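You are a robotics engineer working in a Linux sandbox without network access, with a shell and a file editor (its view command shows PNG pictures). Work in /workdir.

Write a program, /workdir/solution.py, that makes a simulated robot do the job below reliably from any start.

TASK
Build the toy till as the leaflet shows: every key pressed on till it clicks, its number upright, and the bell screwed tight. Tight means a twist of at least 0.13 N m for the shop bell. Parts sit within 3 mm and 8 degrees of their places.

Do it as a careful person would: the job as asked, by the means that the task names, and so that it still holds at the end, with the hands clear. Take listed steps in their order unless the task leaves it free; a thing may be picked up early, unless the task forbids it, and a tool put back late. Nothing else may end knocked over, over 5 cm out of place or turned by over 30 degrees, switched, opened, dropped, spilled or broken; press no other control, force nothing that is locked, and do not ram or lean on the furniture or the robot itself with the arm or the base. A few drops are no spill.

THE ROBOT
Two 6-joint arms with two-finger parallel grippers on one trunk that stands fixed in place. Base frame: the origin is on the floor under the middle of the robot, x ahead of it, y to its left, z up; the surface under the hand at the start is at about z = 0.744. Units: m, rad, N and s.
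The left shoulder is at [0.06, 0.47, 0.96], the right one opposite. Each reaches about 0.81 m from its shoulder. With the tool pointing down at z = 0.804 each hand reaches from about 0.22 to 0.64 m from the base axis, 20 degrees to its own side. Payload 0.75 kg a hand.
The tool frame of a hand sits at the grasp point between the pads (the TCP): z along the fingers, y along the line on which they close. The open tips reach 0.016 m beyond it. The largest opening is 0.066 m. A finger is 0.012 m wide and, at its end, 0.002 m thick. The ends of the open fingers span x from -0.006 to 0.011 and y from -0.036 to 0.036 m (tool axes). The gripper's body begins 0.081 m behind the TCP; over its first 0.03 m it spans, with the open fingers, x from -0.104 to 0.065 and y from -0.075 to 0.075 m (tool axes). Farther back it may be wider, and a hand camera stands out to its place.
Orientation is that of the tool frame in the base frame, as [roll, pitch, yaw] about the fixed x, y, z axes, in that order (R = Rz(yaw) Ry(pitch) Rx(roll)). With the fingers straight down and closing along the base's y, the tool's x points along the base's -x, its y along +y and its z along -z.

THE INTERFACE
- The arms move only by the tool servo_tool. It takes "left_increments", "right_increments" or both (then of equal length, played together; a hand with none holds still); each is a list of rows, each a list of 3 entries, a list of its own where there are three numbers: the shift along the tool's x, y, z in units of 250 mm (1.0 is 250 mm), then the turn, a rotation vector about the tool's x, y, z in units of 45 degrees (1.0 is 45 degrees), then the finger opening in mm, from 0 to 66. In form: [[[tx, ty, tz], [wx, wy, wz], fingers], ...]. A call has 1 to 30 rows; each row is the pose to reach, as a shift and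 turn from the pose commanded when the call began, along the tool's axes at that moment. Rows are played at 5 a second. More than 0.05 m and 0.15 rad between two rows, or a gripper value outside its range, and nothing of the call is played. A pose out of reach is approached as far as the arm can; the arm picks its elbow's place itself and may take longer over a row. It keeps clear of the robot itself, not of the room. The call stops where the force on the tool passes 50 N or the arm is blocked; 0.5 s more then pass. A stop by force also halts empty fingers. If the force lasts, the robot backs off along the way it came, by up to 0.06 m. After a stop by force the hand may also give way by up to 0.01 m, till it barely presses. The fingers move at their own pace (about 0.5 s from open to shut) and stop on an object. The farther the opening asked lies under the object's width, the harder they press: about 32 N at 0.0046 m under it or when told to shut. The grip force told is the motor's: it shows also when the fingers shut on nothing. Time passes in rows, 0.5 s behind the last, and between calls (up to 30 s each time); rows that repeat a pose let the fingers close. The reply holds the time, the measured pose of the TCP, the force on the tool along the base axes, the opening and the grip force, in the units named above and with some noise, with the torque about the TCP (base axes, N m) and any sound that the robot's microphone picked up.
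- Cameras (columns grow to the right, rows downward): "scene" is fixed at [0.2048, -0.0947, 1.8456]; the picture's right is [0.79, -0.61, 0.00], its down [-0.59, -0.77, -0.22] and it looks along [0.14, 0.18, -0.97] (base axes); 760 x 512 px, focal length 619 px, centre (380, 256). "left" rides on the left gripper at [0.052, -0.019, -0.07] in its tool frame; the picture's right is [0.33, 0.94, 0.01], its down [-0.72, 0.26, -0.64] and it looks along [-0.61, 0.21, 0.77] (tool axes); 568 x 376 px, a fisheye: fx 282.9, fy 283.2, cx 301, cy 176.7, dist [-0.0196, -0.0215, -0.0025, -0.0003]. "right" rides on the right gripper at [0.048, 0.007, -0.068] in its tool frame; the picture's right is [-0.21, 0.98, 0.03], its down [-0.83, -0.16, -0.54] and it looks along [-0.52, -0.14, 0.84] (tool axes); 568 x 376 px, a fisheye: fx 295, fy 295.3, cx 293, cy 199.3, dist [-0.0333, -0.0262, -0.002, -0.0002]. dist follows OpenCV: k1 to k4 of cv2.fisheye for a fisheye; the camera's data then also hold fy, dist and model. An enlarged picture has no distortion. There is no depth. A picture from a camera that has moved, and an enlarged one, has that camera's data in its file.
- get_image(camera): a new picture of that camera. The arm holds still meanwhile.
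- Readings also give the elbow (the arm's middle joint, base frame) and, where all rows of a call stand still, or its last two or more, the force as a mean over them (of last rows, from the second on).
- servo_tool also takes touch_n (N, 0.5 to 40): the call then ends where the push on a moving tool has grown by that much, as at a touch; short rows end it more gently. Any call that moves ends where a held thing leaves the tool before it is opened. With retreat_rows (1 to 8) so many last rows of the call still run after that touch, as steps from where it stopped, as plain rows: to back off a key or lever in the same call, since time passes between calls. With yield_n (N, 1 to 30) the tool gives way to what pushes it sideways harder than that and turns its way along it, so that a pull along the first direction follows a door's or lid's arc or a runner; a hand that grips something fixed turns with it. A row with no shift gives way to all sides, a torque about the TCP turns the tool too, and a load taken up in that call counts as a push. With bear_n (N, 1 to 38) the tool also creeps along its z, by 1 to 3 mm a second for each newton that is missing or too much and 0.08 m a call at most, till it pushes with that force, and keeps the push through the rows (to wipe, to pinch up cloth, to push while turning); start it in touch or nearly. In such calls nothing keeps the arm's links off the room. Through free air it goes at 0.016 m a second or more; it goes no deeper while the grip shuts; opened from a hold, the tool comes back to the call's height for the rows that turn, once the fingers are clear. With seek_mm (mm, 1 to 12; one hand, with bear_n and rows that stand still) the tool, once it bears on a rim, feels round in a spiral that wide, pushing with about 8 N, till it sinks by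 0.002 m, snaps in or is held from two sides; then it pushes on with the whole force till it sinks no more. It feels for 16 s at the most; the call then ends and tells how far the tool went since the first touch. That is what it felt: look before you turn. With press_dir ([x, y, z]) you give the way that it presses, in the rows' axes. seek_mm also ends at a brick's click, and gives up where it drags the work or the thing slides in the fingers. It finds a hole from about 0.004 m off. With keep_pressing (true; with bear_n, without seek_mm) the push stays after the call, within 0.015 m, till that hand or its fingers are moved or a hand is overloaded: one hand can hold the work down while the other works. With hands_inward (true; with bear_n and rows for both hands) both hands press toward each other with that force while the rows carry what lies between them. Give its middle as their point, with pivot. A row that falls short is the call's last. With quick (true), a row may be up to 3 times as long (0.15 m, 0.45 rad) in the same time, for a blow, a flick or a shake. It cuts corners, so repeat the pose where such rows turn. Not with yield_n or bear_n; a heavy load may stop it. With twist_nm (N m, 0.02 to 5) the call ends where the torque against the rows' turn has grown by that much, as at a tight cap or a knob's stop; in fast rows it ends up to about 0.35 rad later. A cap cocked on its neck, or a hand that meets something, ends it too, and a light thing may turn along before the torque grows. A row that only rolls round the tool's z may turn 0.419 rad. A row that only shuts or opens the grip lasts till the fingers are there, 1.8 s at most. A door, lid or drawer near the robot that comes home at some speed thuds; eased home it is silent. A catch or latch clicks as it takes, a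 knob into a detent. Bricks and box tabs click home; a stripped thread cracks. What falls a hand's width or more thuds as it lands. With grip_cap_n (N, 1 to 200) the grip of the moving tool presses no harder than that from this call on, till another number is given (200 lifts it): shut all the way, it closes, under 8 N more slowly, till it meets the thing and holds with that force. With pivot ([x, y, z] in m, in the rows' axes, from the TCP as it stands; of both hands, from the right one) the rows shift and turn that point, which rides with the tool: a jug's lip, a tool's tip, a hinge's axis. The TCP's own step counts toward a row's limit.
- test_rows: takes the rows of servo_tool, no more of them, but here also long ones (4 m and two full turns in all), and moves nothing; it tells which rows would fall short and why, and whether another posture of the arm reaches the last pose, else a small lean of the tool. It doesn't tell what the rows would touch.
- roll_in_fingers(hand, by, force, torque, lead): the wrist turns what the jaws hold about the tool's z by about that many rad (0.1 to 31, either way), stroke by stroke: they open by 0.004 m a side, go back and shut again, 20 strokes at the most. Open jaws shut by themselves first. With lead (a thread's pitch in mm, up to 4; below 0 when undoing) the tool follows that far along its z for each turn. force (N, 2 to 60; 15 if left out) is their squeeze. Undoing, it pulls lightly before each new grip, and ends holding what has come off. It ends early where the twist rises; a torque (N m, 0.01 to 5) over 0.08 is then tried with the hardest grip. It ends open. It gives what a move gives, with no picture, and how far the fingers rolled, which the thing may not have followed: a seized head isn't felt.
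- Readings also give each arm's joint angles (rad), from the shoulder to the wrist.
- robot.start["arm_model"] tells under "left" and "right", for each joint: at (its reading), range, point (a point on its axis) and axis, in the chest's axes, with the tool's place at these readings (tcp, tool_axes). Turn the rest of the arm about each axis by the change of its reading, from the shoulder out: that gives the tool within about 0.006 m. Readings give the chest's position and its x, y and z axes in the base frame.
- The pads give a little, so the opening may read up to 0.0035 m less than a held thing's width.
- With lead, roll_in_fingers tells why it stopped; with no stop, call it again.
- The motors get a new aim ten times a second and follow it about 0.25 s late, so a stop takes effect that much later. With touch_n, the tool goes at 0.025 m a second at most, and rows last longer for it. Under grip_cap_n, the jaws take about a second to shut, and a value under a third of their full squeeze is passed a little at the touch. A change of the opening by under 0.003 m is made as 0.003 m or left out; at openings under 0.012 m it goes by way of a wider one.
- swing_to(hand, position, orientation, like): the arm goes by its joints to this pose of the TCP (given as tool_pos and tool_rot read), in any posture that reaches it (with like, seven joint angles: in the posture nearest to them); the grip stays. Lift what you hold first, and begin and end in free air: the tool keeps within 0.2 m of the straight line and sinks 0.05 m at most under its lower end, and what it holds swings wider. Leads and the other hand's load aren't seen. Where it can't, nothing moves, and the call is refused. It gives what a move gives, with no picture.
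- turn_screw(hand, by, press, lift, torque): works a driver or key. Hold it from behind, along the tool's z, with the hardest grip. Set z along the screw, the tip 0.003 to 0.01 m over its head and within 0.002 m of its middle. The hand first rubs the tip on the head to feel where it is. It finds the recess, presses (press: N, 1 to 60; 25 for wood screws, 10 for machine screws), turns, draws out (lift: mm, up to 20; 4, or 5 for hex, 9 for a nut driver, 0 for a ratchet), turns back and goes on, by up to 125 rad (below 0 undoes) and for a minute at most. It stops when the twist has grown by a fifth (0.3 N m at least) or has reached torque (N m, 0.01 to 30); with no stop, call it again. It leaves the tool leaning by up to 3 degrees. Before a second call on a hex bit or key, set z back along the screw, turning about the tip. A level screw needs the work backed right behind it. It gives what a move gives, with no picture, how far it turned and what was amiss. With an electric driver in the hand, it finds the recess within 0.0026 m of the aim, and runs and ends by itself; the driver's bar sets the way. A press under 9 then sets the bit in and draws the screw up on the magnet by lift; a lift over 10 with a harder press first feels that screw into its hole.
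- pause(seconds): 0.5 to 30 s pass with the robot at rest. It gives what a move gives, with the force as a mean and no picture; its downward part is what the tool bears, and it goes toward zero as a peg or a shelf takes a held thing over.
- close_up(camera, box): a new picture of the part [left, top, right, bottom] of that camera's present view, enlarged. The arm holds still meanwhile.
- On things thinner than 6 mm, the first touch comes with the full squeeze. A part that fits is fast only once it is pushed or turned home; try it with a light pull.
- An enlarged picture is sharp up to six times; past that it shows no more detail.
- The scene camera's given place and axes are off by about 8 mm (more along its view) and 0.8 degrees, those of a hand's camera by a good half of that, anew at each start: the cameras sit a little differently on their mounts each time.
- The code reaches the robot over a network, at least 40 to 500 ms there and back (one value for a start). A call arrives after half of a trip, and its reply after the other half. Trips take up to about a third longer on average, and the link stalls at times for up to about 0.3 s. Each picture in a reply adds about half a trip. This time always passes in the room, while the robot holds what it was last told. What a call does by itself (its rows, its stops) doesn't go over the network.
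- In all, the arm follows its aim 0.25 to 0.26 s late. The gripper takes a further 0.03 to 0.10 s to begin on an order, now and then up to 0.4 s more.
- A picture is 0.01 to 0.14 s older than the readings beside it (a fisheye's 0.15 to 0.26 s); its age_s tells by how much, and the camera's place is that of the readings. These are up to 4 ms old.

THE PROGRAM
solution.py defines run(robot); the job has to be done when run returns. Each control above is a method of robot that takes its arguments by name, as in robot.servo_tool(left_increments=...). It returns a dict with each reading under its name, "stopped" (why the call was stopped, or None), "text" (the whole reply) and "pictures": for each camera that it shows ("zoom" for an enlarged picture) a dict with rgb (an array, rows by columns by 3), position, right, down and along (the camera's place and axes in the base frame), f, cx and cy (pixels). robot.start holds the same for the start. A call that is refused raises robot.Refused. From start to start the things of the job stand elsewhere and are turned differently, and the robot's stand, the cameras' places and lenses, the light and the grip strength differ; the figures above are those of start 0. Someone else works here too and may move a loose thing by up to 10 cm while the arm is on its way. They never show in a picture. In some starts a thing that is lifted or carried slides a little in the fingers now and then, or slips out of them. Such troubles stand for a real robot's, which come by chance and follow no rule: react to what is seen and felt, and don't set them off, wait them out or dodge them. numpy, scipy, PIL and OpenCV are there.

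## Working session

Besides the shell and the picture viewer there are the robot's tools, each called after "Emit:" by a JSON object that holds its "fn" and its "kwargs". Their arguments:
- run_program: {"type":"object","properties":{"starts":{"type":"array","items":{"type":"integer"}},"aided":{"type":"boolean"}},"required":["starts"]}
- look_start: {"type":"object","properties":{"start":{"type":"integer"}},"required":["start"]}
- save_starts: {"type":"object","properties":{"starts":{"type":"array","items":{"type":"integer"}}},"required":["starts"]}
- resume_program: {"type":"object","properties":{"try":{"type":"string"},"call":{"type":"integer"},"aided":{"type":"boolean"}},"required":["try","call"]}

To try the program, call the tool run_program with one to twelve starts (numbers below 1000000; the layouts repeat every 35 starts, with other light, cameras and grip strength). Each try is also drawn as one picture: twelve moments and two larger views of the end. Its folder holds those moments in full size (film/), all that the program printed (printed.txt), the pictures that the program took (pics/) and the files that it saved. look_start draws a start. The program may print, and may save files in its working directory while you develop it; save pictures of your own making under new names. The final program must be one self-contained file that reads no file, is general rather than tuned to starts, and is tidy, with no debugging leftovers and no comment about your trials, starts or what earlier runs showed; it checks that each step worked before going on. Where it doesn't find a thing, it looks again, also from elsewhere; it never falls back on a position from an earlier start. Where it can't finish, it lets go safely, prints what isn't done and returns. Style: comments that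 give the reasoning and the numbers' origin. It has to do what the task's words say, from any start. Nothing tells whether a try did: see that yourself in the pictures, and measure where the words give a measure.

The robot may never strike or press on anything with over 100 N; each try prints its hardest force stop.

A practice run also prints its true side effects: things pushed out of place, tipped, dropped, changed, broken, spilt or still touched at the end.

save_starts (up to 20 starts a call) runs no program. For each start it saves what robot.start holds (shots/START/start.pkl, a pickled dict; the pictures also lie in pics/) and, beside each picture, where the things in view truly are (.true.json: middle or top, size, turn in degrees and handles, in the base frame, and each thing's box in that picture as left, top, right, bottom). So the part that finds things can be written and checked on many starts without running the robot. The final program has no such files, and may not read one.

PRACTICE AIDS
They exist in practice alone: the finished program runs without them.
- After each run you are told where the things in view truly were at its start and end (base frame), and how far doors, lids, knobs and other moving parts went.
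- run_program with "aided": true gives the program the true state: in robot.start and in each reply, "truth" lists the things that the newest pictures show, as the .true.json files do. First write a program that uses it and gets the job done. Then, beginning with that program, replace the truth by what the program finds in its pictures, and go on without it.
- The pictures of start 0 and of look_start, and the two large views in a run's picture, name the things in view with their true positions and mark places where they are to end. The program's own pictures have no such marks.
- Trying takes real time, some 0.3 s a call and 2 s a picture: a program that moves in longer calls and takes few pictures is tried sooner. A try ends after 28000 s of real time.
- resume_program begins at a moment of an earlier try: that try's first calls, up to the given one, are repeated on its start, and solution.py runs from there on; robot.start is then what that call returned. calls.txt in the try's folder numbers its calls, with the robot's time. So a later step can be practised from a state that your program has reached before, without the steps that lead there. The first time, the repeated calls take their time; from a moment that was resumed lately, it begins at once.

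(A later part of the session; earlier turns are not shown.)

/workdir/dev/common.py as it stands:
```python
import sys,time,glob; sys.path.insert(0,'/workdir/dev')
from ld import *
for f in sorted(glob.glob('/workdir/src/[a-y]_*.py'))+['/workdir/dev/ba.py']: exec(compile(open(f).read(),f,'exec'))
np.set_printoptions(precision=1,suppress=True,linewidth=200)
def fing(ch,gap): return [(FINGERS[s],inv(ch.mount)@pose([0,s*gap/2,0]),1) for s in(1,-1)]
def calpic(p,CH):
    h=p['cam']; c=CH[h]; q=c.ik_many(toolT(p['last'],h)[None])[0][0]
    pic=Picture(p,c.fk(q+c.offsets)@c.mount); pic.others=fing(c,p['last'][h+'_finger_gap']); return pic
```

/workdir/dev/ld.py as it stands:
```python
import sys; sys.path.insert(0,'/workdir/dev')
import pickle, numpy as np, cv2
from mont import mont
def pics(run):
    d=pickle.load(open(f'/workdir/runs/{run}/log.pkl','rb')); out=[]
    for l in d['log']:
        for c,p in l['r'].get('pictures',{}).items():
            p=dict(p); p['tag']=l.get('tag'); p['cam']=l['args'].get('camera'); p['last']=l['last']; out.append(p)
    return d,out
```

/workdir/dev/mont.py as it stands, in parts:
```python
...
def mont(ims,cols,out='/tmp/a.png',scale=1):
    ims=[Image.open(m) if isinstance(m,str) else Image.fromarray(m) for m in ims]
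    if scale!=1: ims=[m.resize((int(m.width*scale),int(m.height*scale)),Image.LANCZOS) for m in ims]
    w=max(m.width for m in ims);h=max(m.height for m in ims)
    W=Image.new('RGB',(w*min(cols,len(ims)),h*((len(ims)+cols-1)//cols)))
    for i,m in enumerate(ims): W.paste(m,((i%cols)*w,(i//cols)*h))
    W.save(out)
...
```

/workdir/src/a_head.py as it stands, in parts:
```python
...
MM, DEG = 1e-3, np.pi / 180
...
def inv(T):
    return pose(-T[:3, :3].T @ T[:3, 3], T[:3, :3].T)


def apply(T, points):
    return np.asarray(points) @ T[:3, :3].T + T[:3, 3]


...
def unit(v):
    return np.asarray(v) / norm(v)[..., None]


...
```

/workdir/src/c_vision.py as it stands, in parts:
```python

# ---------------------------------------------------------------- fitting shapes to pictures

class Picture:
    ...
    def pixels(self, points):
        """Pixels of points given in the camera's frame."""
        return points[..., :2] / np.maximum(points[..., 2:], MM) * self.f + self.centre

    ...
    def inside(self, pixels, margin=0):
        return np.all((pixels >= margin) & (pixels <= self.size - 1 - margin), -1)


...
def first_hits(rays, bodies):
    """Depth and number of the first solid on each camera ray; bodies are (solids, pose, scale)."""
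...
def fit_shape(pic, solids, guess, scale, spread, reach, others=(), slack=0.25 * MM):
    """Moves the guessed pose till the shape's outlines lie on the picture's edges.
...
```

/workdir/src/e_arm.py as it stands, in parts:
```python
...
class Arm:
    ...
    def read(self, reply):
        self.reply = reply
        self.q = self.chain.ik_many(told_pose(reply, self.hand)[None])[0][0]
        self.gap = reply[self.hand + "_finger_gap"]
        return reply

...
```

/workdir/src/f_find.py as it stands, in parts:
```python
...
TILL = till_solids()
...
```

View /workdir/start0/pics/000_scene.png

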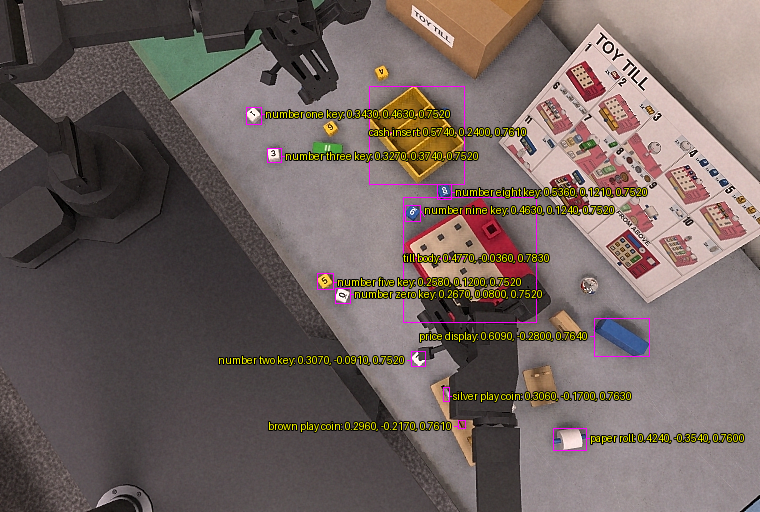

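```bash
cd /workdir; cat dev/ba.py dev/fit_parts.py dev/cal.py; cat shots/0/pics/*scene.true.json | head -c 3000; ls runs/*
```

```text
# bundle adjustment of a parametric model over many fits
from scipy.optimize import nnls
def draw(pic,fit,solids=None,scale=1,flip=True):
    im=pic.rgb.copy()
    if fit.found is not None:
        pts,n,o,f,g=fit.found
        for u,k in zip(pic.pixels(apply(fit.T,pts)),g): cv2.circle(im,(int(round(u[0]*8)),int(round(u[1]*8))),8,(0,255,0) if k else (255,0,255),-1,cv2.LINE_AA,3)
    if flip: im=np.ascontiguousarray(im[::-1,::-1])
    cv2.putText(im,'%.2f'%fit.share,(5,25),0,0.9,(255,255,0),2)
    return im
def bundle(make,par,free,obs,sig=3.0,slack=0.25e-3):
    """obs: (pic, fit, scale). one Gauss-Newton step with poses eliminated"""
    H=np.eye(len(free))/sig**2; g=np.zeros(len(free)); rs=[]
    for pic,fit,s,*ex in obs:
        S=make(par,*ex); dS=[]
        for k in free:
            p=dict(par); p[k]+=0.01; dS.append([(a.points-b.points)/0.01 for a,b in zip(make(p,*ex),S)])
        pts,n,o,f,good=fit.found
        seen=apply(fit.T,pts); miss=np.sum((f-pic.pixels(seen))*n,1)
        fine=max(slack*pic.f/np.median(seen[:,2]),0.7)
        w=np.exp(-0.5*(miss/(1.5*fine))**2)*good/fine**2/4
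        sl=np.c_[n,-np.sum(n*seen[:,:2],1)/seen[:,2]]*pic.f/seen[:,2:]@fit.T[:3,:3]
        J=np.c_[sl,np.cross(pts,sl)]; A=np.zeros((len(pts),len(free)))
        for k in set(o):
            m=o==k; V=S[k].points*s; px=pic.pixels(apply(fit.T,V))
            a=cv2.convexHull(px.astype(np.float32),returnPoints=False)[:,0]; b=np.roll(a,-1)
            e=V[b]-V[a]; t=np.clip(np.einsum('ijk,jk->ij',pts[m][:,None]-V[a],e)/(np.sum(e*e,1)+1e-15),0,1)
            j=norm(pts[m][:,None]-V[a]-t[...,None]*e).argmin(1); t=t[np.arange(len(j)),j][:,None]
            for c,d in enumerate(dS): A[m,c]=np.sum(sl[m]*(d[k][a[j]]*(1-t)+d[k][b[j]]*t),1)*s
        Hp=np.linalg.inv((J*w[:,None]).T@J+getattr(fit,'prior',np.eye(6)*1e-3)); B=(A*w[:,None]).T@J
        H+=(A*w[:,None]).T@A-B@Hp@B.T; g+=(A*w[:,None]).T@miss-B@Hp@((J*w[:,None]).T@miss+(fit.prior@step_to(fit.T,fit.guess) if hasattr(fit,'prior') else 0)); rs+=list(miss[good])
    d=np.linalg.solve(H,g); sd=np.sqrt(np.diag(np.linalg.inv(H)))
    par=dict(par)
    for k,v in zip(free,d): par[k]+=np.clip(v,-1.5,1.5)
    return par,dict(zip(free,sd)),np.std(rs)
def camT(p): return pose(p['position'],Rotation.from_matrix(np.c_[p['right'],p['down'],p['along']]).as_matrix())
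def toolT(r,h): return pose(r[h+'_tool_pos'],Rotation.from_euler('xyz',r[h+'_tool_rot']).as_matrix())
exec(open('/workdir/dev/common.py').read())
CAL=pickle.load(open('/tmp/cal.pkl','rb'))
class D(dict): __getattr__=dict.get
def key(look):
    return lambda p:[Solid(look,ring(p['w0'],p['w0'],0,p['r']),ring(p['w'],p['w'],p['h']-p['b'],p['r']),ring(p['w']-2*p['b'],p['w']-2*p['b'],p['h'],p['r']-p['b']))]
def post(p): p=D(p); return [block('grey',p.f,p.f,0,p.z0),Solid('grey',ring(p.w-3,p.w-3,p.z0,1),ring(p.w,p.w,p.z0+1.5,p.r),ring(p.w,p.w,p.z1-1.5,p.r),ring(p.w-3,p.w-3,p.z1,1)),Solid('grey',ring(p.t,p.t,p.z1),ring(p.t,p.t,p.h-p.b),ring(p.t-2*p.b,p.t-2*p.b,p.h))]
def disp(p): p=D(p); return [Solid('blue',ring(p.l,p.w,0,p.r),ring(p.l,p.w,p.h-p.b,p.r),ring(p.l-2*p.b,p.w-2*p.b,p.h,max(p.r-p.b,.1)))]
def roll(p): p=D(p); return [Solid('grey',circle(p.r,-p.l,0,(0,0,15.7)),circle(p.r,p.l,0,(0,0,15.7))),Solid('blue',*[circle(r,x,0,(0,0,15.7),16) for r,x in((p.a-1,-p.e),(p.a,1-p.e),(p.a,p.e-1),(p.a-1,p.e))])]
def drw(p): p=D(p); return [block('yellow',p.w,p.d,0,p.h,p.r,0,p.y),Solid('blue',*[circle(r,y,1,(0,0,p.kz),16) for r,y in((p.k0,p.y-p.d/2),(p.k1,p.ky+5),(p.k2,p.ky))])]
def rack(p): p=D(p); return [block('wood',p.l,p.w,0,p.h,p.r)]+[Solid(k,*[circle(s/2-b,y,1,(x,0,p.z+s/2)) for b,y in((p.b,-p.t),(0,p.b-p.t),(0,p.t-p.b),(p.b,p.t))]) for k,s,x in(('yellow',34,-p.dx),('brown',26,0),('blue',30,p.dx))]
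J={'number seven key':(key('blue'),dict(w0=21,w=21,h=15,b=.8,r=3)),'number one key':(key('grey'),dict(w0=21,w=21,h=15,b=.8,r=3)),
'display post':(post,dict(f=14,z0=12,w=22,r=2.5,z1=54,t=14,h=66,b=1.5)),'price display':(disp,dict(l=84,w=24,h=40,r=3,b=1)),
'paper roll':(roll,dict(r=15.7,l=15,a=4.5,e=28)),'cash insert':(drw,dict(w=150,d=112,h=34,r=3,y=11,kz=17,k0=5,k1=7,k2=5,ky=-67)),
'brown play coin':(rack,dict(l=140,w=34,h=14,r=3,b=.7,t=2.5,dx=47,z=4))}
out=[]
for n,(make,par) in J.items():
    O=[]
    for run in CAL:
        if n=='price display' and run=='005_start0': continue
        d,P=pics(run); ch,TT,s=CAL[run]; tr={t['name']:t for t in d['start']['truth']}; t=tr[n]; b=tr['till body']
        f=lambda t:pose([*t['centre'][:2],b['foot_top_z'][0]],Rz(t['yaw']*DEG))
        T=TT@inv(f(b))@f(t)
        if 'coin' in n: T[:3,:3]=Rz(tr['gold play coin']['yaw']*DEG)
        for p in P:
            if p['tag']==n and p['cam']!='scene':
                pic=calpic(p,ch); O.append([pic,None,s,inv(pic.pose)@T])
    sp=[.004,.004,.0007,.004,.004,.03]
    for it in range(9):
        sl=(1.2 if it<4 else 0.5 if it<6 else 0.25)*MM
        for o in O:
            o[1]=fit_shape(o[0],make(par),o[3],o[2],sp,0.008,o[0].others,slack=sl); o[1].guess=o[3]; o[1].prior=np.diag(1/np.square(sp))
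        par,sd,r=bundle(make,par,list(par),[o[:3] for o in O],sig=0.7,slack=sl)
    print(n,round(r,2),' '.join(f'{k}={par[k]:.2f}({sd[k]:.2f})' for k in par),np.round([o[1].share*100 for o in O]))
    print('   ',*[(step_to(o[3],o[1].T)*1e3)[:3] for o in O])
    out.append(draw(O[-1][0],O[-1][1]))
mont(out,4,scale=0.7)
import sys,time; sys.path.insert(0,'dev')
from ld import *; import base0 as B
from scipy.optimize import least_squares
for f in('src/a_head','src/b_models','src/c_vision','dev/ba'): exec(open(f+'.py').read())
np.set_printoptions(precision=1,suppress=True,linewidth=200)
O=pickle.load(open('/tmp/tillobs.pkl','rb'))
def frames(h,q):
    F=[];T=pose(B.SH[h],Rz(q[0]));F.append(T)
    T=T@pose(R=Ry(q[1]));F.append(T);T=T@pose([.05955,0,.3],Ry(q[2]));F.append(T)
    T=T@pose([0,0,.2],Rz(q[3]));F.append(T);T=T@pose([0,0,.1],Ry(q[4]));F.append(T);T=T@pose([0,0,.1997],Rz(q[5]));F.append(T)
    return F
def torque(h,q):
    F=frames(h,q); ms=[0,.79,.32,.41,.12,.6]; cs=[[0,0,0],[.02,0,.21],[0,0,.1],[0,0,.05],[0,0,.04],[0.0,0,-.1]]
    tau=np.zeros(6)
    for i in range(6):
        ax=F[i][:3,[2,1,1,2,1,2][i]]
        for j in range(i,6): tau[i]+=ax@np.cross(apply(F[j],cs[j])-F[i][:3,3],[0,0,-9.8*ms[j]])
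    return tau
for run in('005_start0','005_start12'):
  for h in HANDS:
    L=[o for o in O if o[0]==run and o[1]==h and o[7]>0.8]
    Q=[]; 
    for o in L:
        q=np.array(o[2][h+'_joint angles'])[[0,1,3,4,5,6]]*B.SG[h]; T=toolT(o[2],h)
        Q.append(least_squares(lambda q:step_to(B.fk(h,q),T),q).x)
    Q=np.array(Q); TA=np.array([torque(h,q) for q in Q]); X=inv(toolT(L[0][2],h))@L[0][3]
    raw=np.array([step_to(toolT(o[2],h),o[4]@inv(o[5])@inv(X)) for o in L])
    print(run,h,'raw |p| mm',norm(raw[:,:3]).mean()*1e3,'deg',np.percentile(norm(raw[:,3:]),[0,50,100])/DEG)
    for mode in(0,1):
        def res(x,full=False):
            r=[]
            for o,q,ta in zip(L,Q,TA):
                qq=q+x[:6]+mode*x[12:18]*ta
                C=B.fk(h,qq)@nudge(X,x[6:12]); M=o[5].copy(); M[:3,3]*=1+x[22]
                M=nudge(o[4],np.r_[x[18:21],0,0,x[21]])@inv(M)
                r.append(np.r_[(M[:3,3]-C[:3,3])/1e-3,turn_of(M[:3,:3]@C[:3,:3].T)/5e-3])
            if full: return np.array(r)
            return np.r_[np.ravel(r),x[:6]/.05,x[6:9]/.005,x[9:12]/.01,x[12:18]/.05,x[18:21]/.0004,x[21]/.005,x[22]/.002]
        x=least_squares(res,np.zeros(23)).x; r=res(x,True)
        print('  off',x[:6]*1e3,'cam',x[6:12]*1e3,'flex',x[12:18]*1e3,'rms mm',r[:,:3].std(0),'mrad',r[:,3:].std(0)*5)
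{"time_s": 0.0, "things": [{"name": "till body", "centre": [0.477, -0.036, 0.783], "size": [0.219, 0.163, 0.078], "yaw": -96.0, "tilt": 0, "foot_top_z": [0.745, 0.822], "box": [403, 197, 536, 322]}, {"name": "cash insert", "centre": [0.574, 0.24, 0.761], "size": [0.149, 0.133, 0.034], "yaw": 91.0, "tilt": 0, "foot_top_z": [0.744, 0.778], "box": [369, 86, 464, 184]}, {"name": "display post", "centre": [0.369, -0.244, 0.777], "size": [0.022, 0.022, 0.066], "yaw": -176.0, "tilt": 0, "foot_top_z": [0.744, 0.81]}, {"name": "price display", "centre": [0.609, -0.28, 0.764], "size": [0.084, 0.024, 0.04], "yaw": 108.0, "tilt": 0, "foot_top_z": [0.744, 0.784], "box": [594, 318, 649, 356]}, {"name": "paper roll", "centre": [0.424, -0.354, 0.76], "size": [0.056, 0.031, 0.031], "yaw": -29.0, "tilt": 0, "foot_top_z": [0.744, 0.776], "box": [553, 428, 586, 450]}, {"name": "gold play coin", "centre": [0.287, -0.262, 0.765], "size": [0.034, 0.005, 0.034], "yaw": 78.0, "tilt": 0, "foot_top_z": [0.748, 0.782]}, {"name": "silver play coin", "centre": [0.306, -0.17, 0.763], "size": [0.03, 0.005, 0.03], "yaw": 78.0, "tilt": 0, "foot_top_z": [0.748, 0.778], "box": [443, 387, 449, 401]}, {"name": "brown play coin", "centre": [0.296, -0.217, 0.761], "size": [0.026, 0.005, 0.026], "yaw": 78.0, "tilt": 0, "foot_top_z": [0.748, 0.774], "box": [458, 420, 465, 428]}, {"name": "number five key", "centre": [0.258, 0.12, 0.752], "size": [0.021, 0.021, 0.015], "yaw": -4.0, "tilt": 0, "foot_top_z": [0.745, 0.759], "box": [317, 273, 333, 289]}, {"name": "number seven key", "centre": [0.455, 0.44, 0.752], "size": [0.021, 0.021, 0.015], "yaw": -7.0, "tilt": 0, "foot_top_z": [0.745, 0.759]}, {"name": "number two key", "centre": [0.307, -0.091, 0.752], "size": [0.021, 0.021, 0.015], "yaw": -172.0, "tilt": 0, "foot_top_z":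 [0.745, 0.759], "box": [411, 351, 425, 366]}, {"name": "number nine key", "centre": [0.463, 0.124, 0.752], "size": [0.021, 0.021, 0.015], "yaw": 106.0, "tilt": 0, "foot_top_z": [0.745, 0.759], "box": [405, 205, 420, 221]}, {"name": "number one key", "centre": [0.343, 0.463, 0.752], "size": [0.021, 0.021, 0.015], "yaw": -174.0, "tilt": 0, "foot_top_z": [0.745, 0.759], "box": [246, 107, 261, 124]}, {"name": "number zero key", "centre": [0.267, 0.08, 0.752], "size": [0.021, 0.021, 0.015], "yaw": 30.0, "tilt": 0, "foot_top_z": [0.745, 0.759], "box": [335, 288, 350, 303]}, {"name": "number eight key", "centre": [0.536, 0.121, 0.752], "size": [0.021, 0.021, 0.015], "yaw": -18.0, "tilt": 0, "foot_top_z": [0.745, 0.759], "box": [437, 184, 451, 199]}, {"name": "number three key", "centre": [0.327, 0.374, 0.752], "size": [0.021, 0.021, 0.015], "yaw": -28.0, "tilt": 0, "foot_top_z": [0.745, 0.759], "box": [267, 148, 281, 162]}]}runs/002_start18:
calls.txt
film
film.png
pics
printed.txt
solution.py

runs/004_start0:
calls.txt
film
film.png
log.pkl
pics
printed.txt
solution.py

runs/005_start0:
calls.txt
film
film.png
log.pkl
pics
printed.txt
solution.py

runs/005_start12:
calls.txt
film
film.png
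log.pkl
pics
printed.txt
solution.py

runs/006_start2:
calls.txt
film
film.png
log.pkl
pics
printed.txt
solution.py

runs/007_start5:
calls.txt
film
film.png
log.pkl
pics
printed.txt
solution.py

runs/008_start23:
calls.pkl
calls.txt
cp
film
film.png
fits.pkl
looks.pkl
notes.txt
pics
printed.txt
solution.py
```

```bash
cd /workdir; export OMP_NUM_THREADS=1; cat > /tmp/t.py <<'E'
exec(open('/workdir/dev/common.py').read())
import collections
for run in ('007_start5','005_start0','005_start12','006_start2','004_start0'):
    d,P=pics(run)
    print(run,collections.Counter((p['tag'],p['cam']) for p in P))
d,P=pics('007_start5')
ims=[p['rgb'][::-1,::-1] for p in P if p['tag'] in('bell','total')]
mont(ims,4,scale=0.7)
E
python3 /tmp/t.py; ls /tmp/*.pkl
```

```text
007_start5 Counter({('gripper', 'scene'): 3, ('bell', 'right'): 3, ('total', 'left'): 3, ('k8', 'left'): 3, ('k4', 'left'): 3, ('k0', 'left'): 2, ('k6', 'left'): 2, ('k5', 'left'): 2, ('k3', 'left'): 2})
005_start0 Counter({('till body', 'right'): 18, ('till body', 'left'): 18, ('tile', 'scene'): 8, ('fingers', 'right'): 8, ('fingers', 'left'): 8, ('cash insert', 'left'): 4, ('display post', 'right'): 3, ('price display', 'right'): 3, ('paper roll', 'right'): 3, ('brown play coin', 'right'): 3, ('number one key', 'left'): 3, ('number seven key', 'left'): 3, (None, 'scene'): 1, ('till body', 'scene'): 1, ('cash insert', 'scene'): 1})
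005_start12 Counter({('till body', 'right'): 18, ('till body', 'left'): 18, ('tile', 'scene'): 8, ('fingers', 'right'): 8, ('fingers', 'left'): 8, ('price display', 'right'): 4, ('paper roll', 'right'): 4, ('cash insert', 'left'): 4, ('number one key', 'left'): 4, ('number seven key', 'left'): 4, ('display post', 'right'): 3, ('brown play coin', 'right'): 3, (None, 'scene'): 1, ('till body', 'scene'): 1, ('cash insert', 'scene'): 1})
006_start2 Counter()
004_start0 Counter({(None, 'right'): 20, (None, 'scene'): 2})
/tmp/cal.pkl
/tmp/tillobs.pkl
```

View /tmp/a.png

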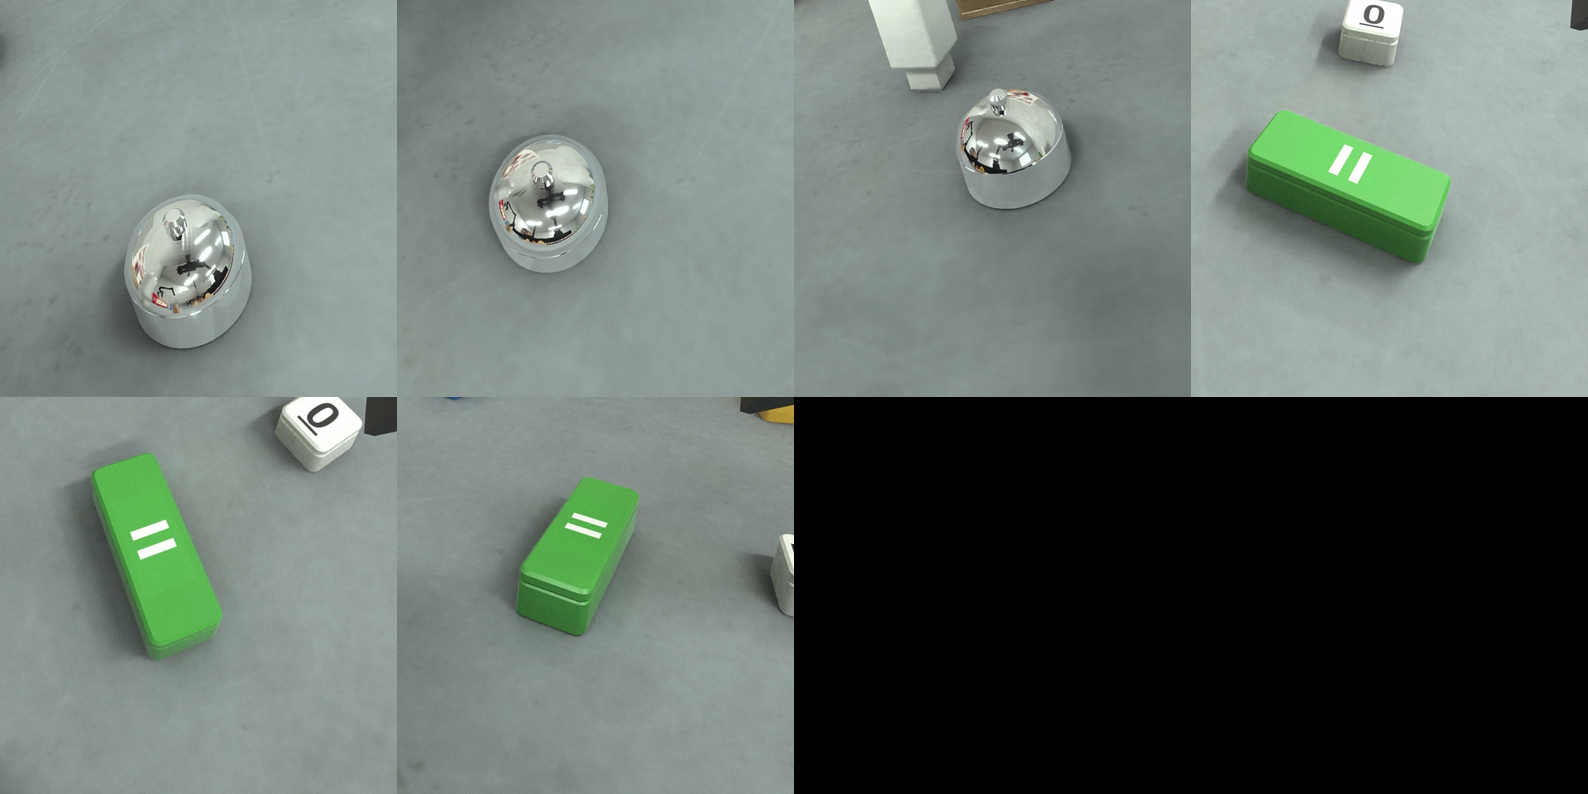

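```bash
cd /workdir; export OMP_NUM_THREADS=1; cp /tmp/cal.pkl /tmp/tillobs.pkl dev/; cat > /tmp/t.py <<'E'
exec(open('/workdir/dev/common.py').read())
ims=[]
for run in ('005_start0','005_start12'):
    d,P=pics(run)
    ims+=[p['rgb'][::-1,::-1] for p in P if p['tag']=='till body' and p['cam']!='scene'][1::6]
mont(ims,4,scale=0.8)
d,P=pics('005_start0')
mont([p['rgb'] for p in P if p['tag']=='tile'],4,out='/tmp/b.png',scale=0.6)
E
python3 /tmp/t.py; cat dev/fit_till.py
```

```text
import sys,time; sys.path.insert(0,'dev')
from ld import *
for f in('src/a_head','src/b_models','src/c_vision','dev/ba'): exec(open(f+'.py').read())
par=dict(W=220,D=164,H=48,bev=1.0,pw=146,pd=110,px=-29,py=-21,pz=49,pr=5,sw=9,sz=56,sb=0.001,x0=-84,dx=36,x3=26,y0=-58,dy=36,ly=-4,ll=36,cz=58,cx=80,cy=-62,cdy=30,cw=6,c0=27.5,c1=31.5,c2=35.5)
def make(p):
    globals().update({'_'+k:v for k,v in p.items()})
    S=[Solid('red',ring(_W,_D,0,2),ring(_W,_D,_H-_bev,2),ring(_W-2*_bev,_D-2*_bev,_H,1)),block('cream',_pw,_pd,_H,_pz,_pr,_px,_py)]
    def stem(x,y,l): return Solid('dark',ring(_sw,l,_pz,0,x,y),ring(_sw,l,_sz-_sb,0,x,y),ring(_sw-2*_sb,l-2*_sb,_sz,0,x,y))
    S+=[stem(_x0+i*_dx,_y0+j*_dy,_sw) for i in range(3) for j in range(3)]+[stem(_x3,_y0,_sw),stem(_x3,_ly,_ll)]
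    S+=[block('red',44,84,_H,_cz,3,80,-32,edges=False),block('red',26,26,_H,60,3,-50,60,edges=False),block('red',4,30,_H,78,0,58,56,edges=False),block('red',4,30,_H,78,0,98,56,edges=False),block(None,10,10,_H,70,3,10,60)]
    S+=[block('dark',l,_cw,_cz,_cz+0.02,0,_cx,_cy+i*_cdy) for i,l in enumerate((_c0,_c1,_c2))]
    return S
FING=[Solid(None,ring(8,2,16,0,0,1),ring(30,44,-35,0,0,22),ring(50,44,-80,0,0,22))]
def fingers(p):
    h=p['cam']; A=inv(camT(p))@toolT(p['last'],h); g=p['last'][h+'_finger_gap']/2
    return [(FING,A@pose([0,g,0]),1),(FING,A@pose([0,-g,0],Rz(np.pi)),1)]
O=[]
for run in('005_start0','005_start12'):
    d,P=pics(run); t=d['start']['truth'][0]; s=t['size'][0]/0.22; T=pose([*t['centre'][:2],t['foot_top_z'][0]],Rz(t['yaw']*DEG))
    for p in P:
        if p['tag']=='till body' and p['cam']!='scene':
            pic=Picture(p,camT(p)); O.append([pic,Fit(inv(pic.pose)@T),s,fingers(p),p,T,run])
for it in range(7):
    S=make(par); t0=time.time()
    for o in O: o[1]=fit_shape(o[0],S,o[1].T,o[2],[.03]*3+[.1]*3,0.05 if it==0 else 0.012 if it==1 else 0.003,o[3],slack=(1.5 if it<3 else 0.6 if it<5 else 0.25)*MM)
    free=[k for k in par if k not in("W","sb")]
    if it: par,sd,r=bundle(make,par,free,[o[:3] for o in O if o[1].share>0.5])
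    print(it,round(time.time()-t0,1),np.round(np.percentile([o[1].share for o in O],[0,10,50]),2))
print(r,' '.join(f'{k}={par[k]:.2f}({sd[k]:.2f})' for k in free))
pickle.dump([(o[6],o[4]['cam'],o[4]['last'],o[0].pose,o[5],o[1].T,o[1].information,o[1].share,o[2]) for o in O],open('/tmp/tillobs.pkl','wb'))
O.sort(key=lambda o:o[1].share)
mont([draw(o[0],o[1]) for o in (O[0],O[6],O[40])],3)
```

View /tmp/a.png

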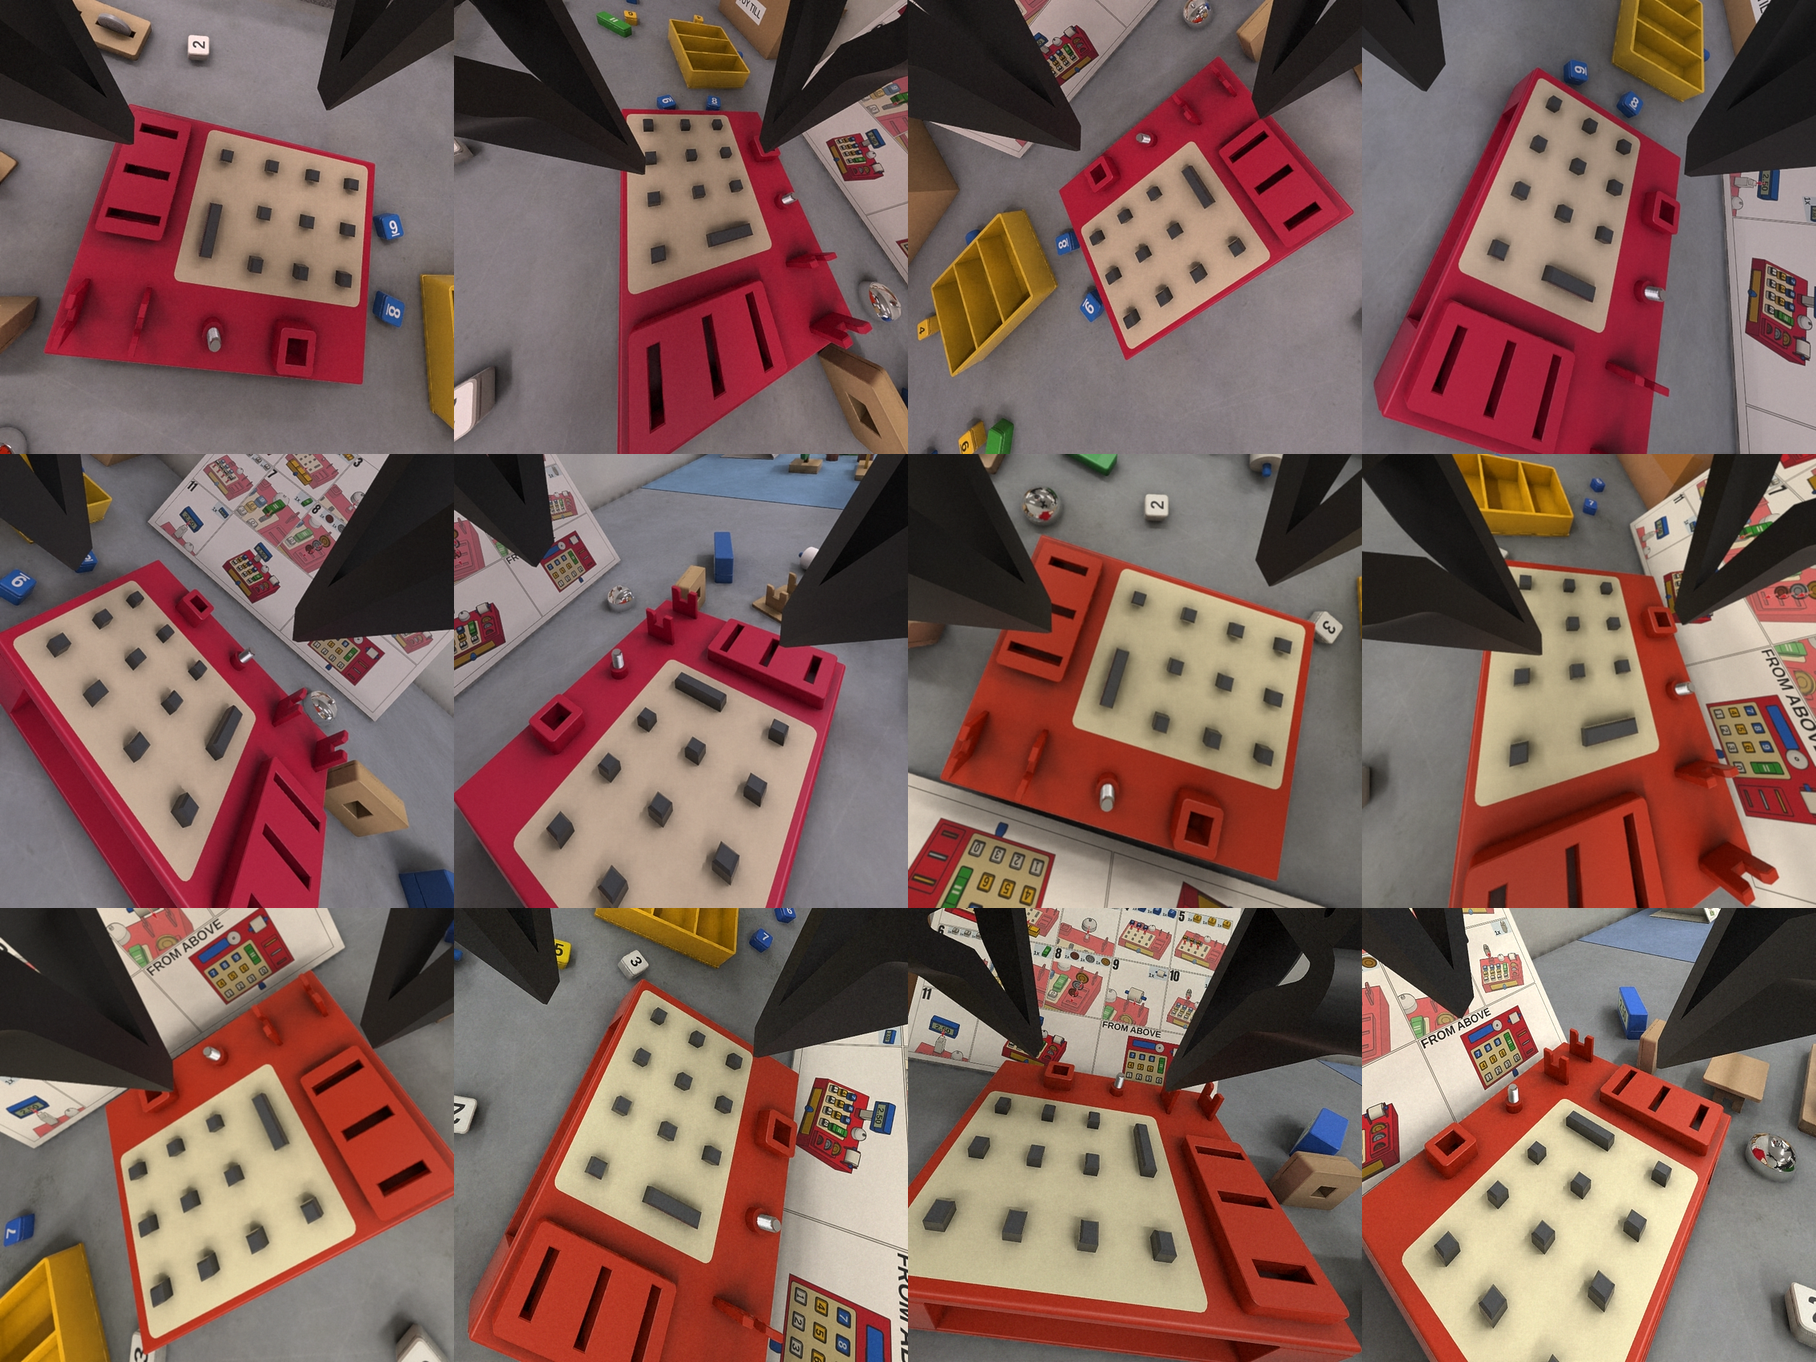

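```bash
cd /workdir; export OMP_NUM_THREADS=1; cat > dev/ortho.py <<'E'
def ortho(pic,T,s,origin,u,v,ur,vr,ppm=6,grid=10,gain=1.0):
    """rectify: T = object in camera frame; plane origin+u*a+v*b (mm)"""
    a=np.arange(ur[0],ur[1],1/ppm); b=np.arange(vr[1],vr[0],-1/ppm)
    P=(np.array(origin)+a[None,:,None]*np.array(u)+b[:,None,None]*np.array(v))*MM*s
    px=pic.pixels(apply(T,P)).astype(np.float32)
    im=cv2.remap(pic.rgb,px,None,cv2.INTER_CUBIC)
    return im
def gridded(im,ur,vr,ppm=6,grid=10,gain=1):
    im=np.ascontiguousarray(np.clip(im.astype(float)*gain,0,255).astype(np.uint8))
    for x in np.arange(np.ceil(ur[0]/grid)*grid,ur[1],grid):
        c=int(round((x-ur[0])*ppm)); im[::6,c]=(0,255,255); cv2.putText(im,'%d'%x,(c+1,10),0,0.35,(255,255,0),1)
    for y in np.arange(np.ceil(vr[0]/grid+.01)*grid,vr[1],grid):
        c=int(round((vr[1]-y)*ppm)); im[c,::6]=(0,255,255); cv2.putText(im,'%d'%y,(0,c-1),0,0.35,(255,255,0),1)
    return im
E
cat > /tmp/t.py <<'E'
exec(open('/workdir/dev/common.py').read()); exec(open('/workdir/dev/ortho.py').read())
CAL=pickle.load(open('/workdir/dev/cal.pkl','rb'))
O=[]
for run in CAL:
    d,P=pics(run); ch,TT,s=CAL[run]
    for p in P:
        if p['tag']=='till body' and p['cam']!='scene':
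            pic=calpic(p,ch); T=inv(pic.pose)@TT
            for reach,sl in((.01,1*MM),(.003,.25*MM)):
                f=fit_shape(pic,TILL,T,s,[.01]*3+[.03]*3,reach,pic.others,sl); T=f.T
            if f.share>.8: O.append((pic,T,s))
pickle.dump(O,open('/tmp/O.pkl','wb'))
print(len(O))
E
python3 /tmp/t.py; cat > /tmp/t2.py <<'E'
exec(open('/workdir/dev/common.py').read()); exec(open('/workdir/dev/ortho.py').read())
O=pickle.load(open('/tmp/O.pkl','rb'))
def best(origin,u,v,ur,vr,n,ppm=6,both=False,gain=1.5):
    c=(np.array(origin)+np.mean(ur)*np.array(u)+np.mean(vr)*np.array(v))*MM; nn=np.cross(u,v); L=[]
    for pic,T,s in O:
        p=apply(T,c*s); cam=inv(T)[:3,3]-c*s
        if not pic.inside(pic.pixels(p),20): continue
        if first_hits((p/p[2])[None],pic.others)[1][0]>=0: continue
        k=unit(cam)@nn
        L.append(((abs(k) if both else k)**2*pic.f/p[2],pic,T,s))
    L.sort(key=lambda l:-l[0])
    return [gridded(ortho(pic,T,s,origin,u,v,ur,vr,ppm),ur,vr,ppm,gain=gain) for _,pic,T,s in L[:n]]
ims=best((0,0,62),(1,0,0),(0,1,0),(-75,-25),(35,85),4,7)+best((56,0,0),(0,-1,0),(0,0,1),(-80,-30),(40,90),4,7)+best((0,0,78),(1,0,0),(0,1,0),(52,102),(30,80),4,7)+best((0,60,0),(1,0,0),(0,0,1),(-15,35),(40,90),2,7)+best((10,0,0),(0,1,0),(0,0,1),(35,85),(40,90),2,7,True)
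mont(ims,4)
mont(best((0,-82,0),(1,0,0),(0,0,1),(-115,115),(-5,55),3,6,gain=2),1,out='/tmp/b.png')
E
python3 /tmp/t2.py
```

```text
72
```

View /tmp/a.png

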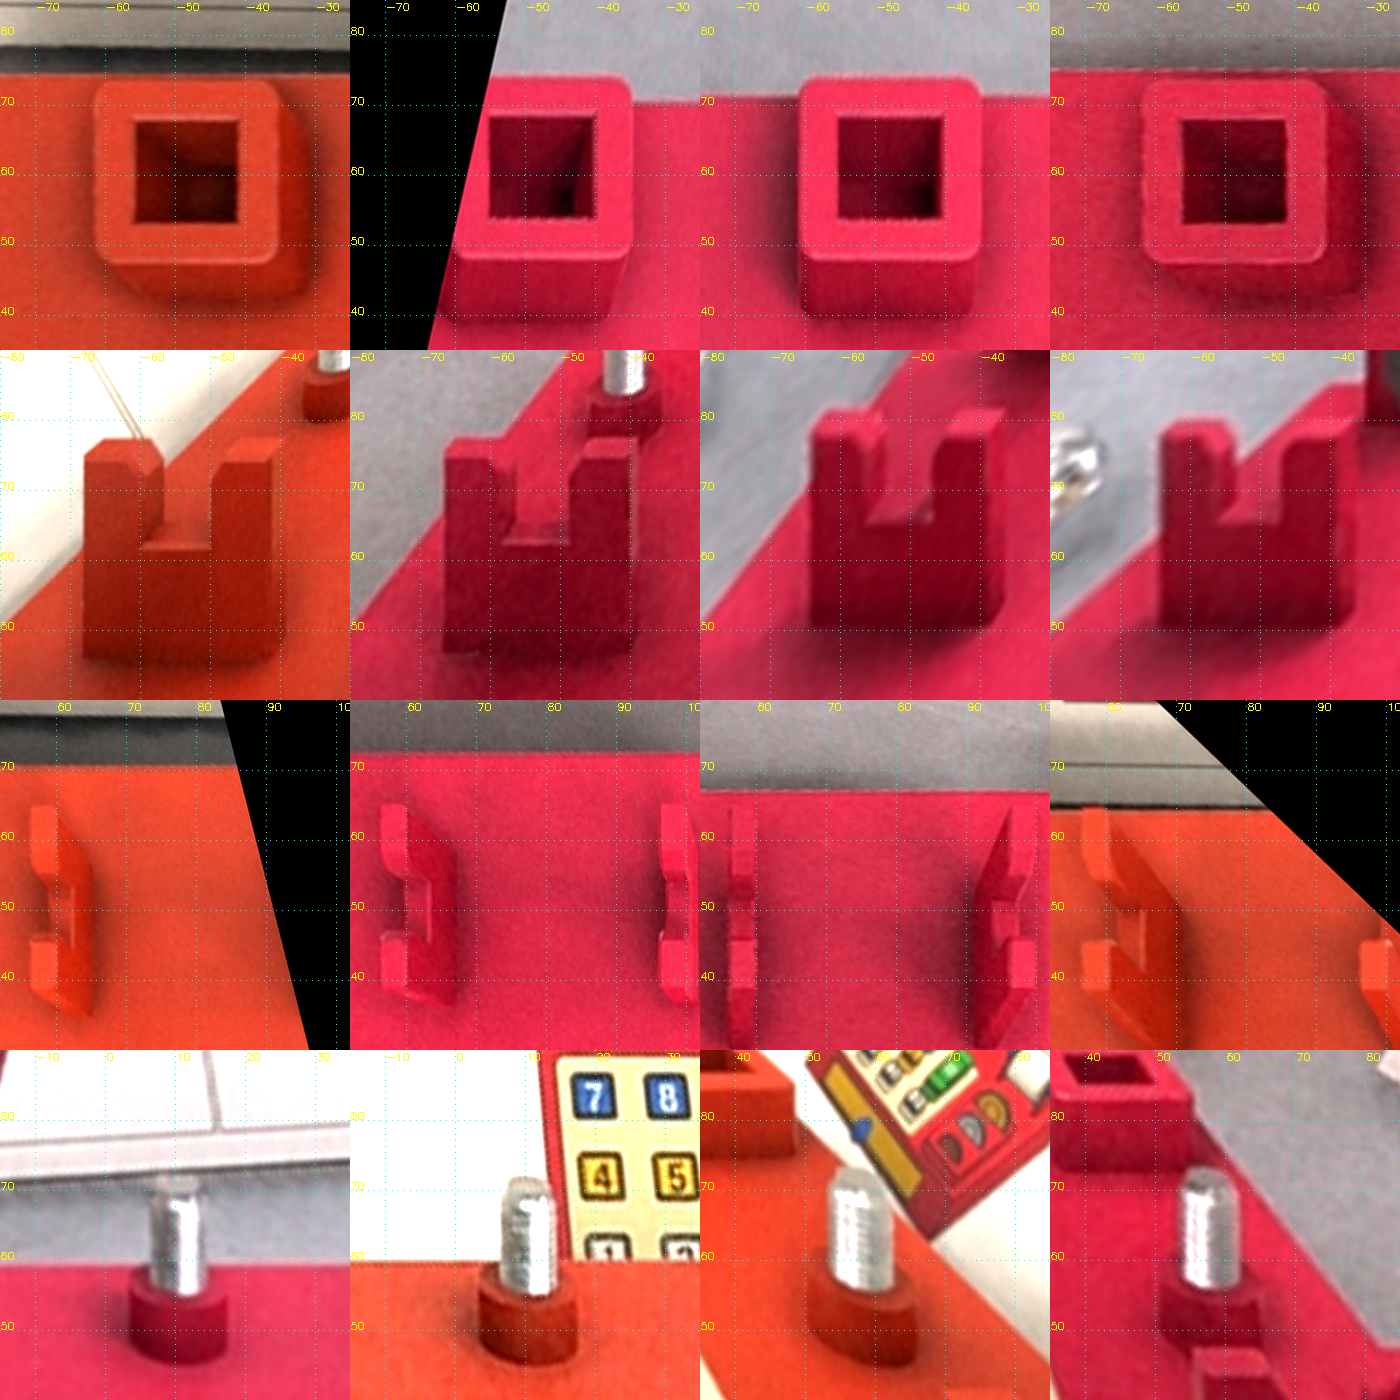

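View /tmp/b.png

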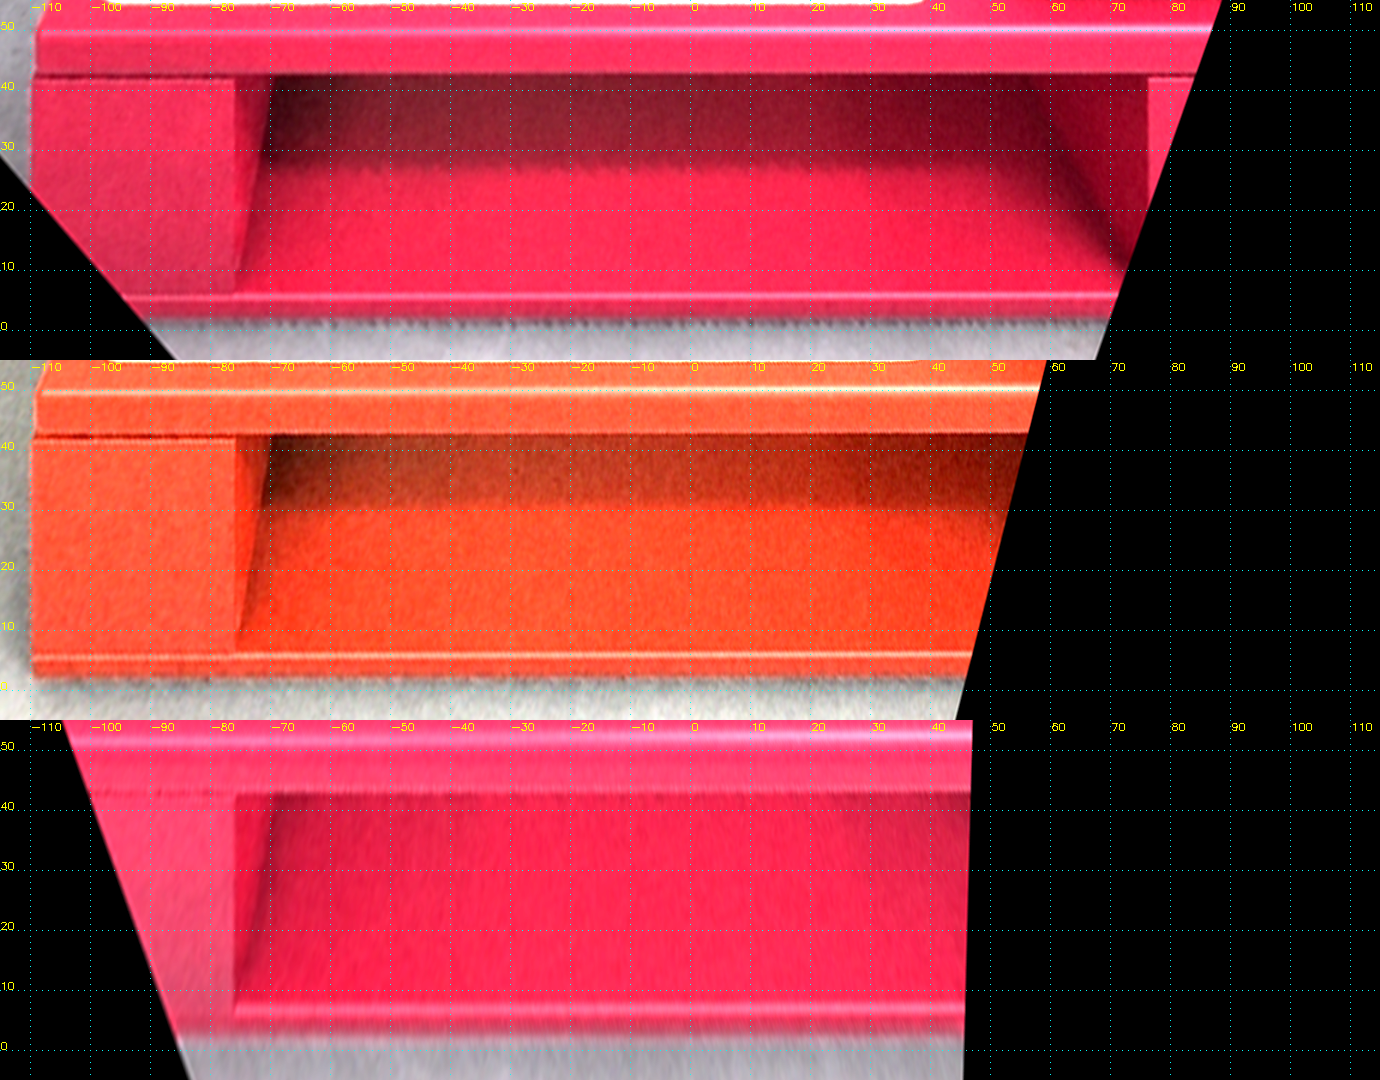

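```bash
cd /workdir; export OMP_NUM_THREADS=1
cat > /tmp/t.py <<'E'
exec(open('/workdir/dev/common.py').read())
ref=pickle.load(open('/workdir/shots/0/start.pkl','rb'))['pictures']['scene']['rgb']
src=np.float32([[599,24],[812,195],[648,302],[499,142]]); W,H=440,310
M=cv2.getPerspectiveTransform(src,np.float32([[0,0],[W,0],[W,H],[0,H]])); R=cv2.warpPerspective(ref,M,(W,H),flags=cv2.INTER_CUBIC)
sift=cv2.SIFT_create(); k0,d0=sift.detectAndCompute(R,None); out=[]
for s in range(35):
    im=pickle.load(open(f'/workdir/shots/{s}/start.pkl','rb'))['pictures']['scene']['rgb']
    k,d=sift.detectAndCompute(im,None); m=[a for a,b in cv2.BFMatcher().knnMatch(d0,d,2) if a.distance<.85*b.distance]
    if len(m)<8: continue
    Hh,inl=cv2.findHomography(np.float32([k[a.trainIdx].pt for a in m]),np.float32([k0[a.queryIdx].pt for a in m]),cv2.RANSAC,3)
    if Hh is None or inl.sum()<15: continue
    w=cv2.warpPerspective(im,Hh,(W,H),flags=cv2.INTER_CUBIC); cv2.putText(w,str(s),(200,22),0,.8,(0,0,255),2); out.append((inl.sum(),w))
print(len(out)); out.sort(key=lambda o:-o[0]); mont([o[1] for o in out[:16]],4)
E
python3 /tmp/t.py
```

```text
35/tmp/t.py:13: RuntimeWarning: overflow encountered in scalar negative
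  print(len(out)); out.sort(key=lambda o:-o[0]); mont([o[1] for o in out[:16]],4)
```

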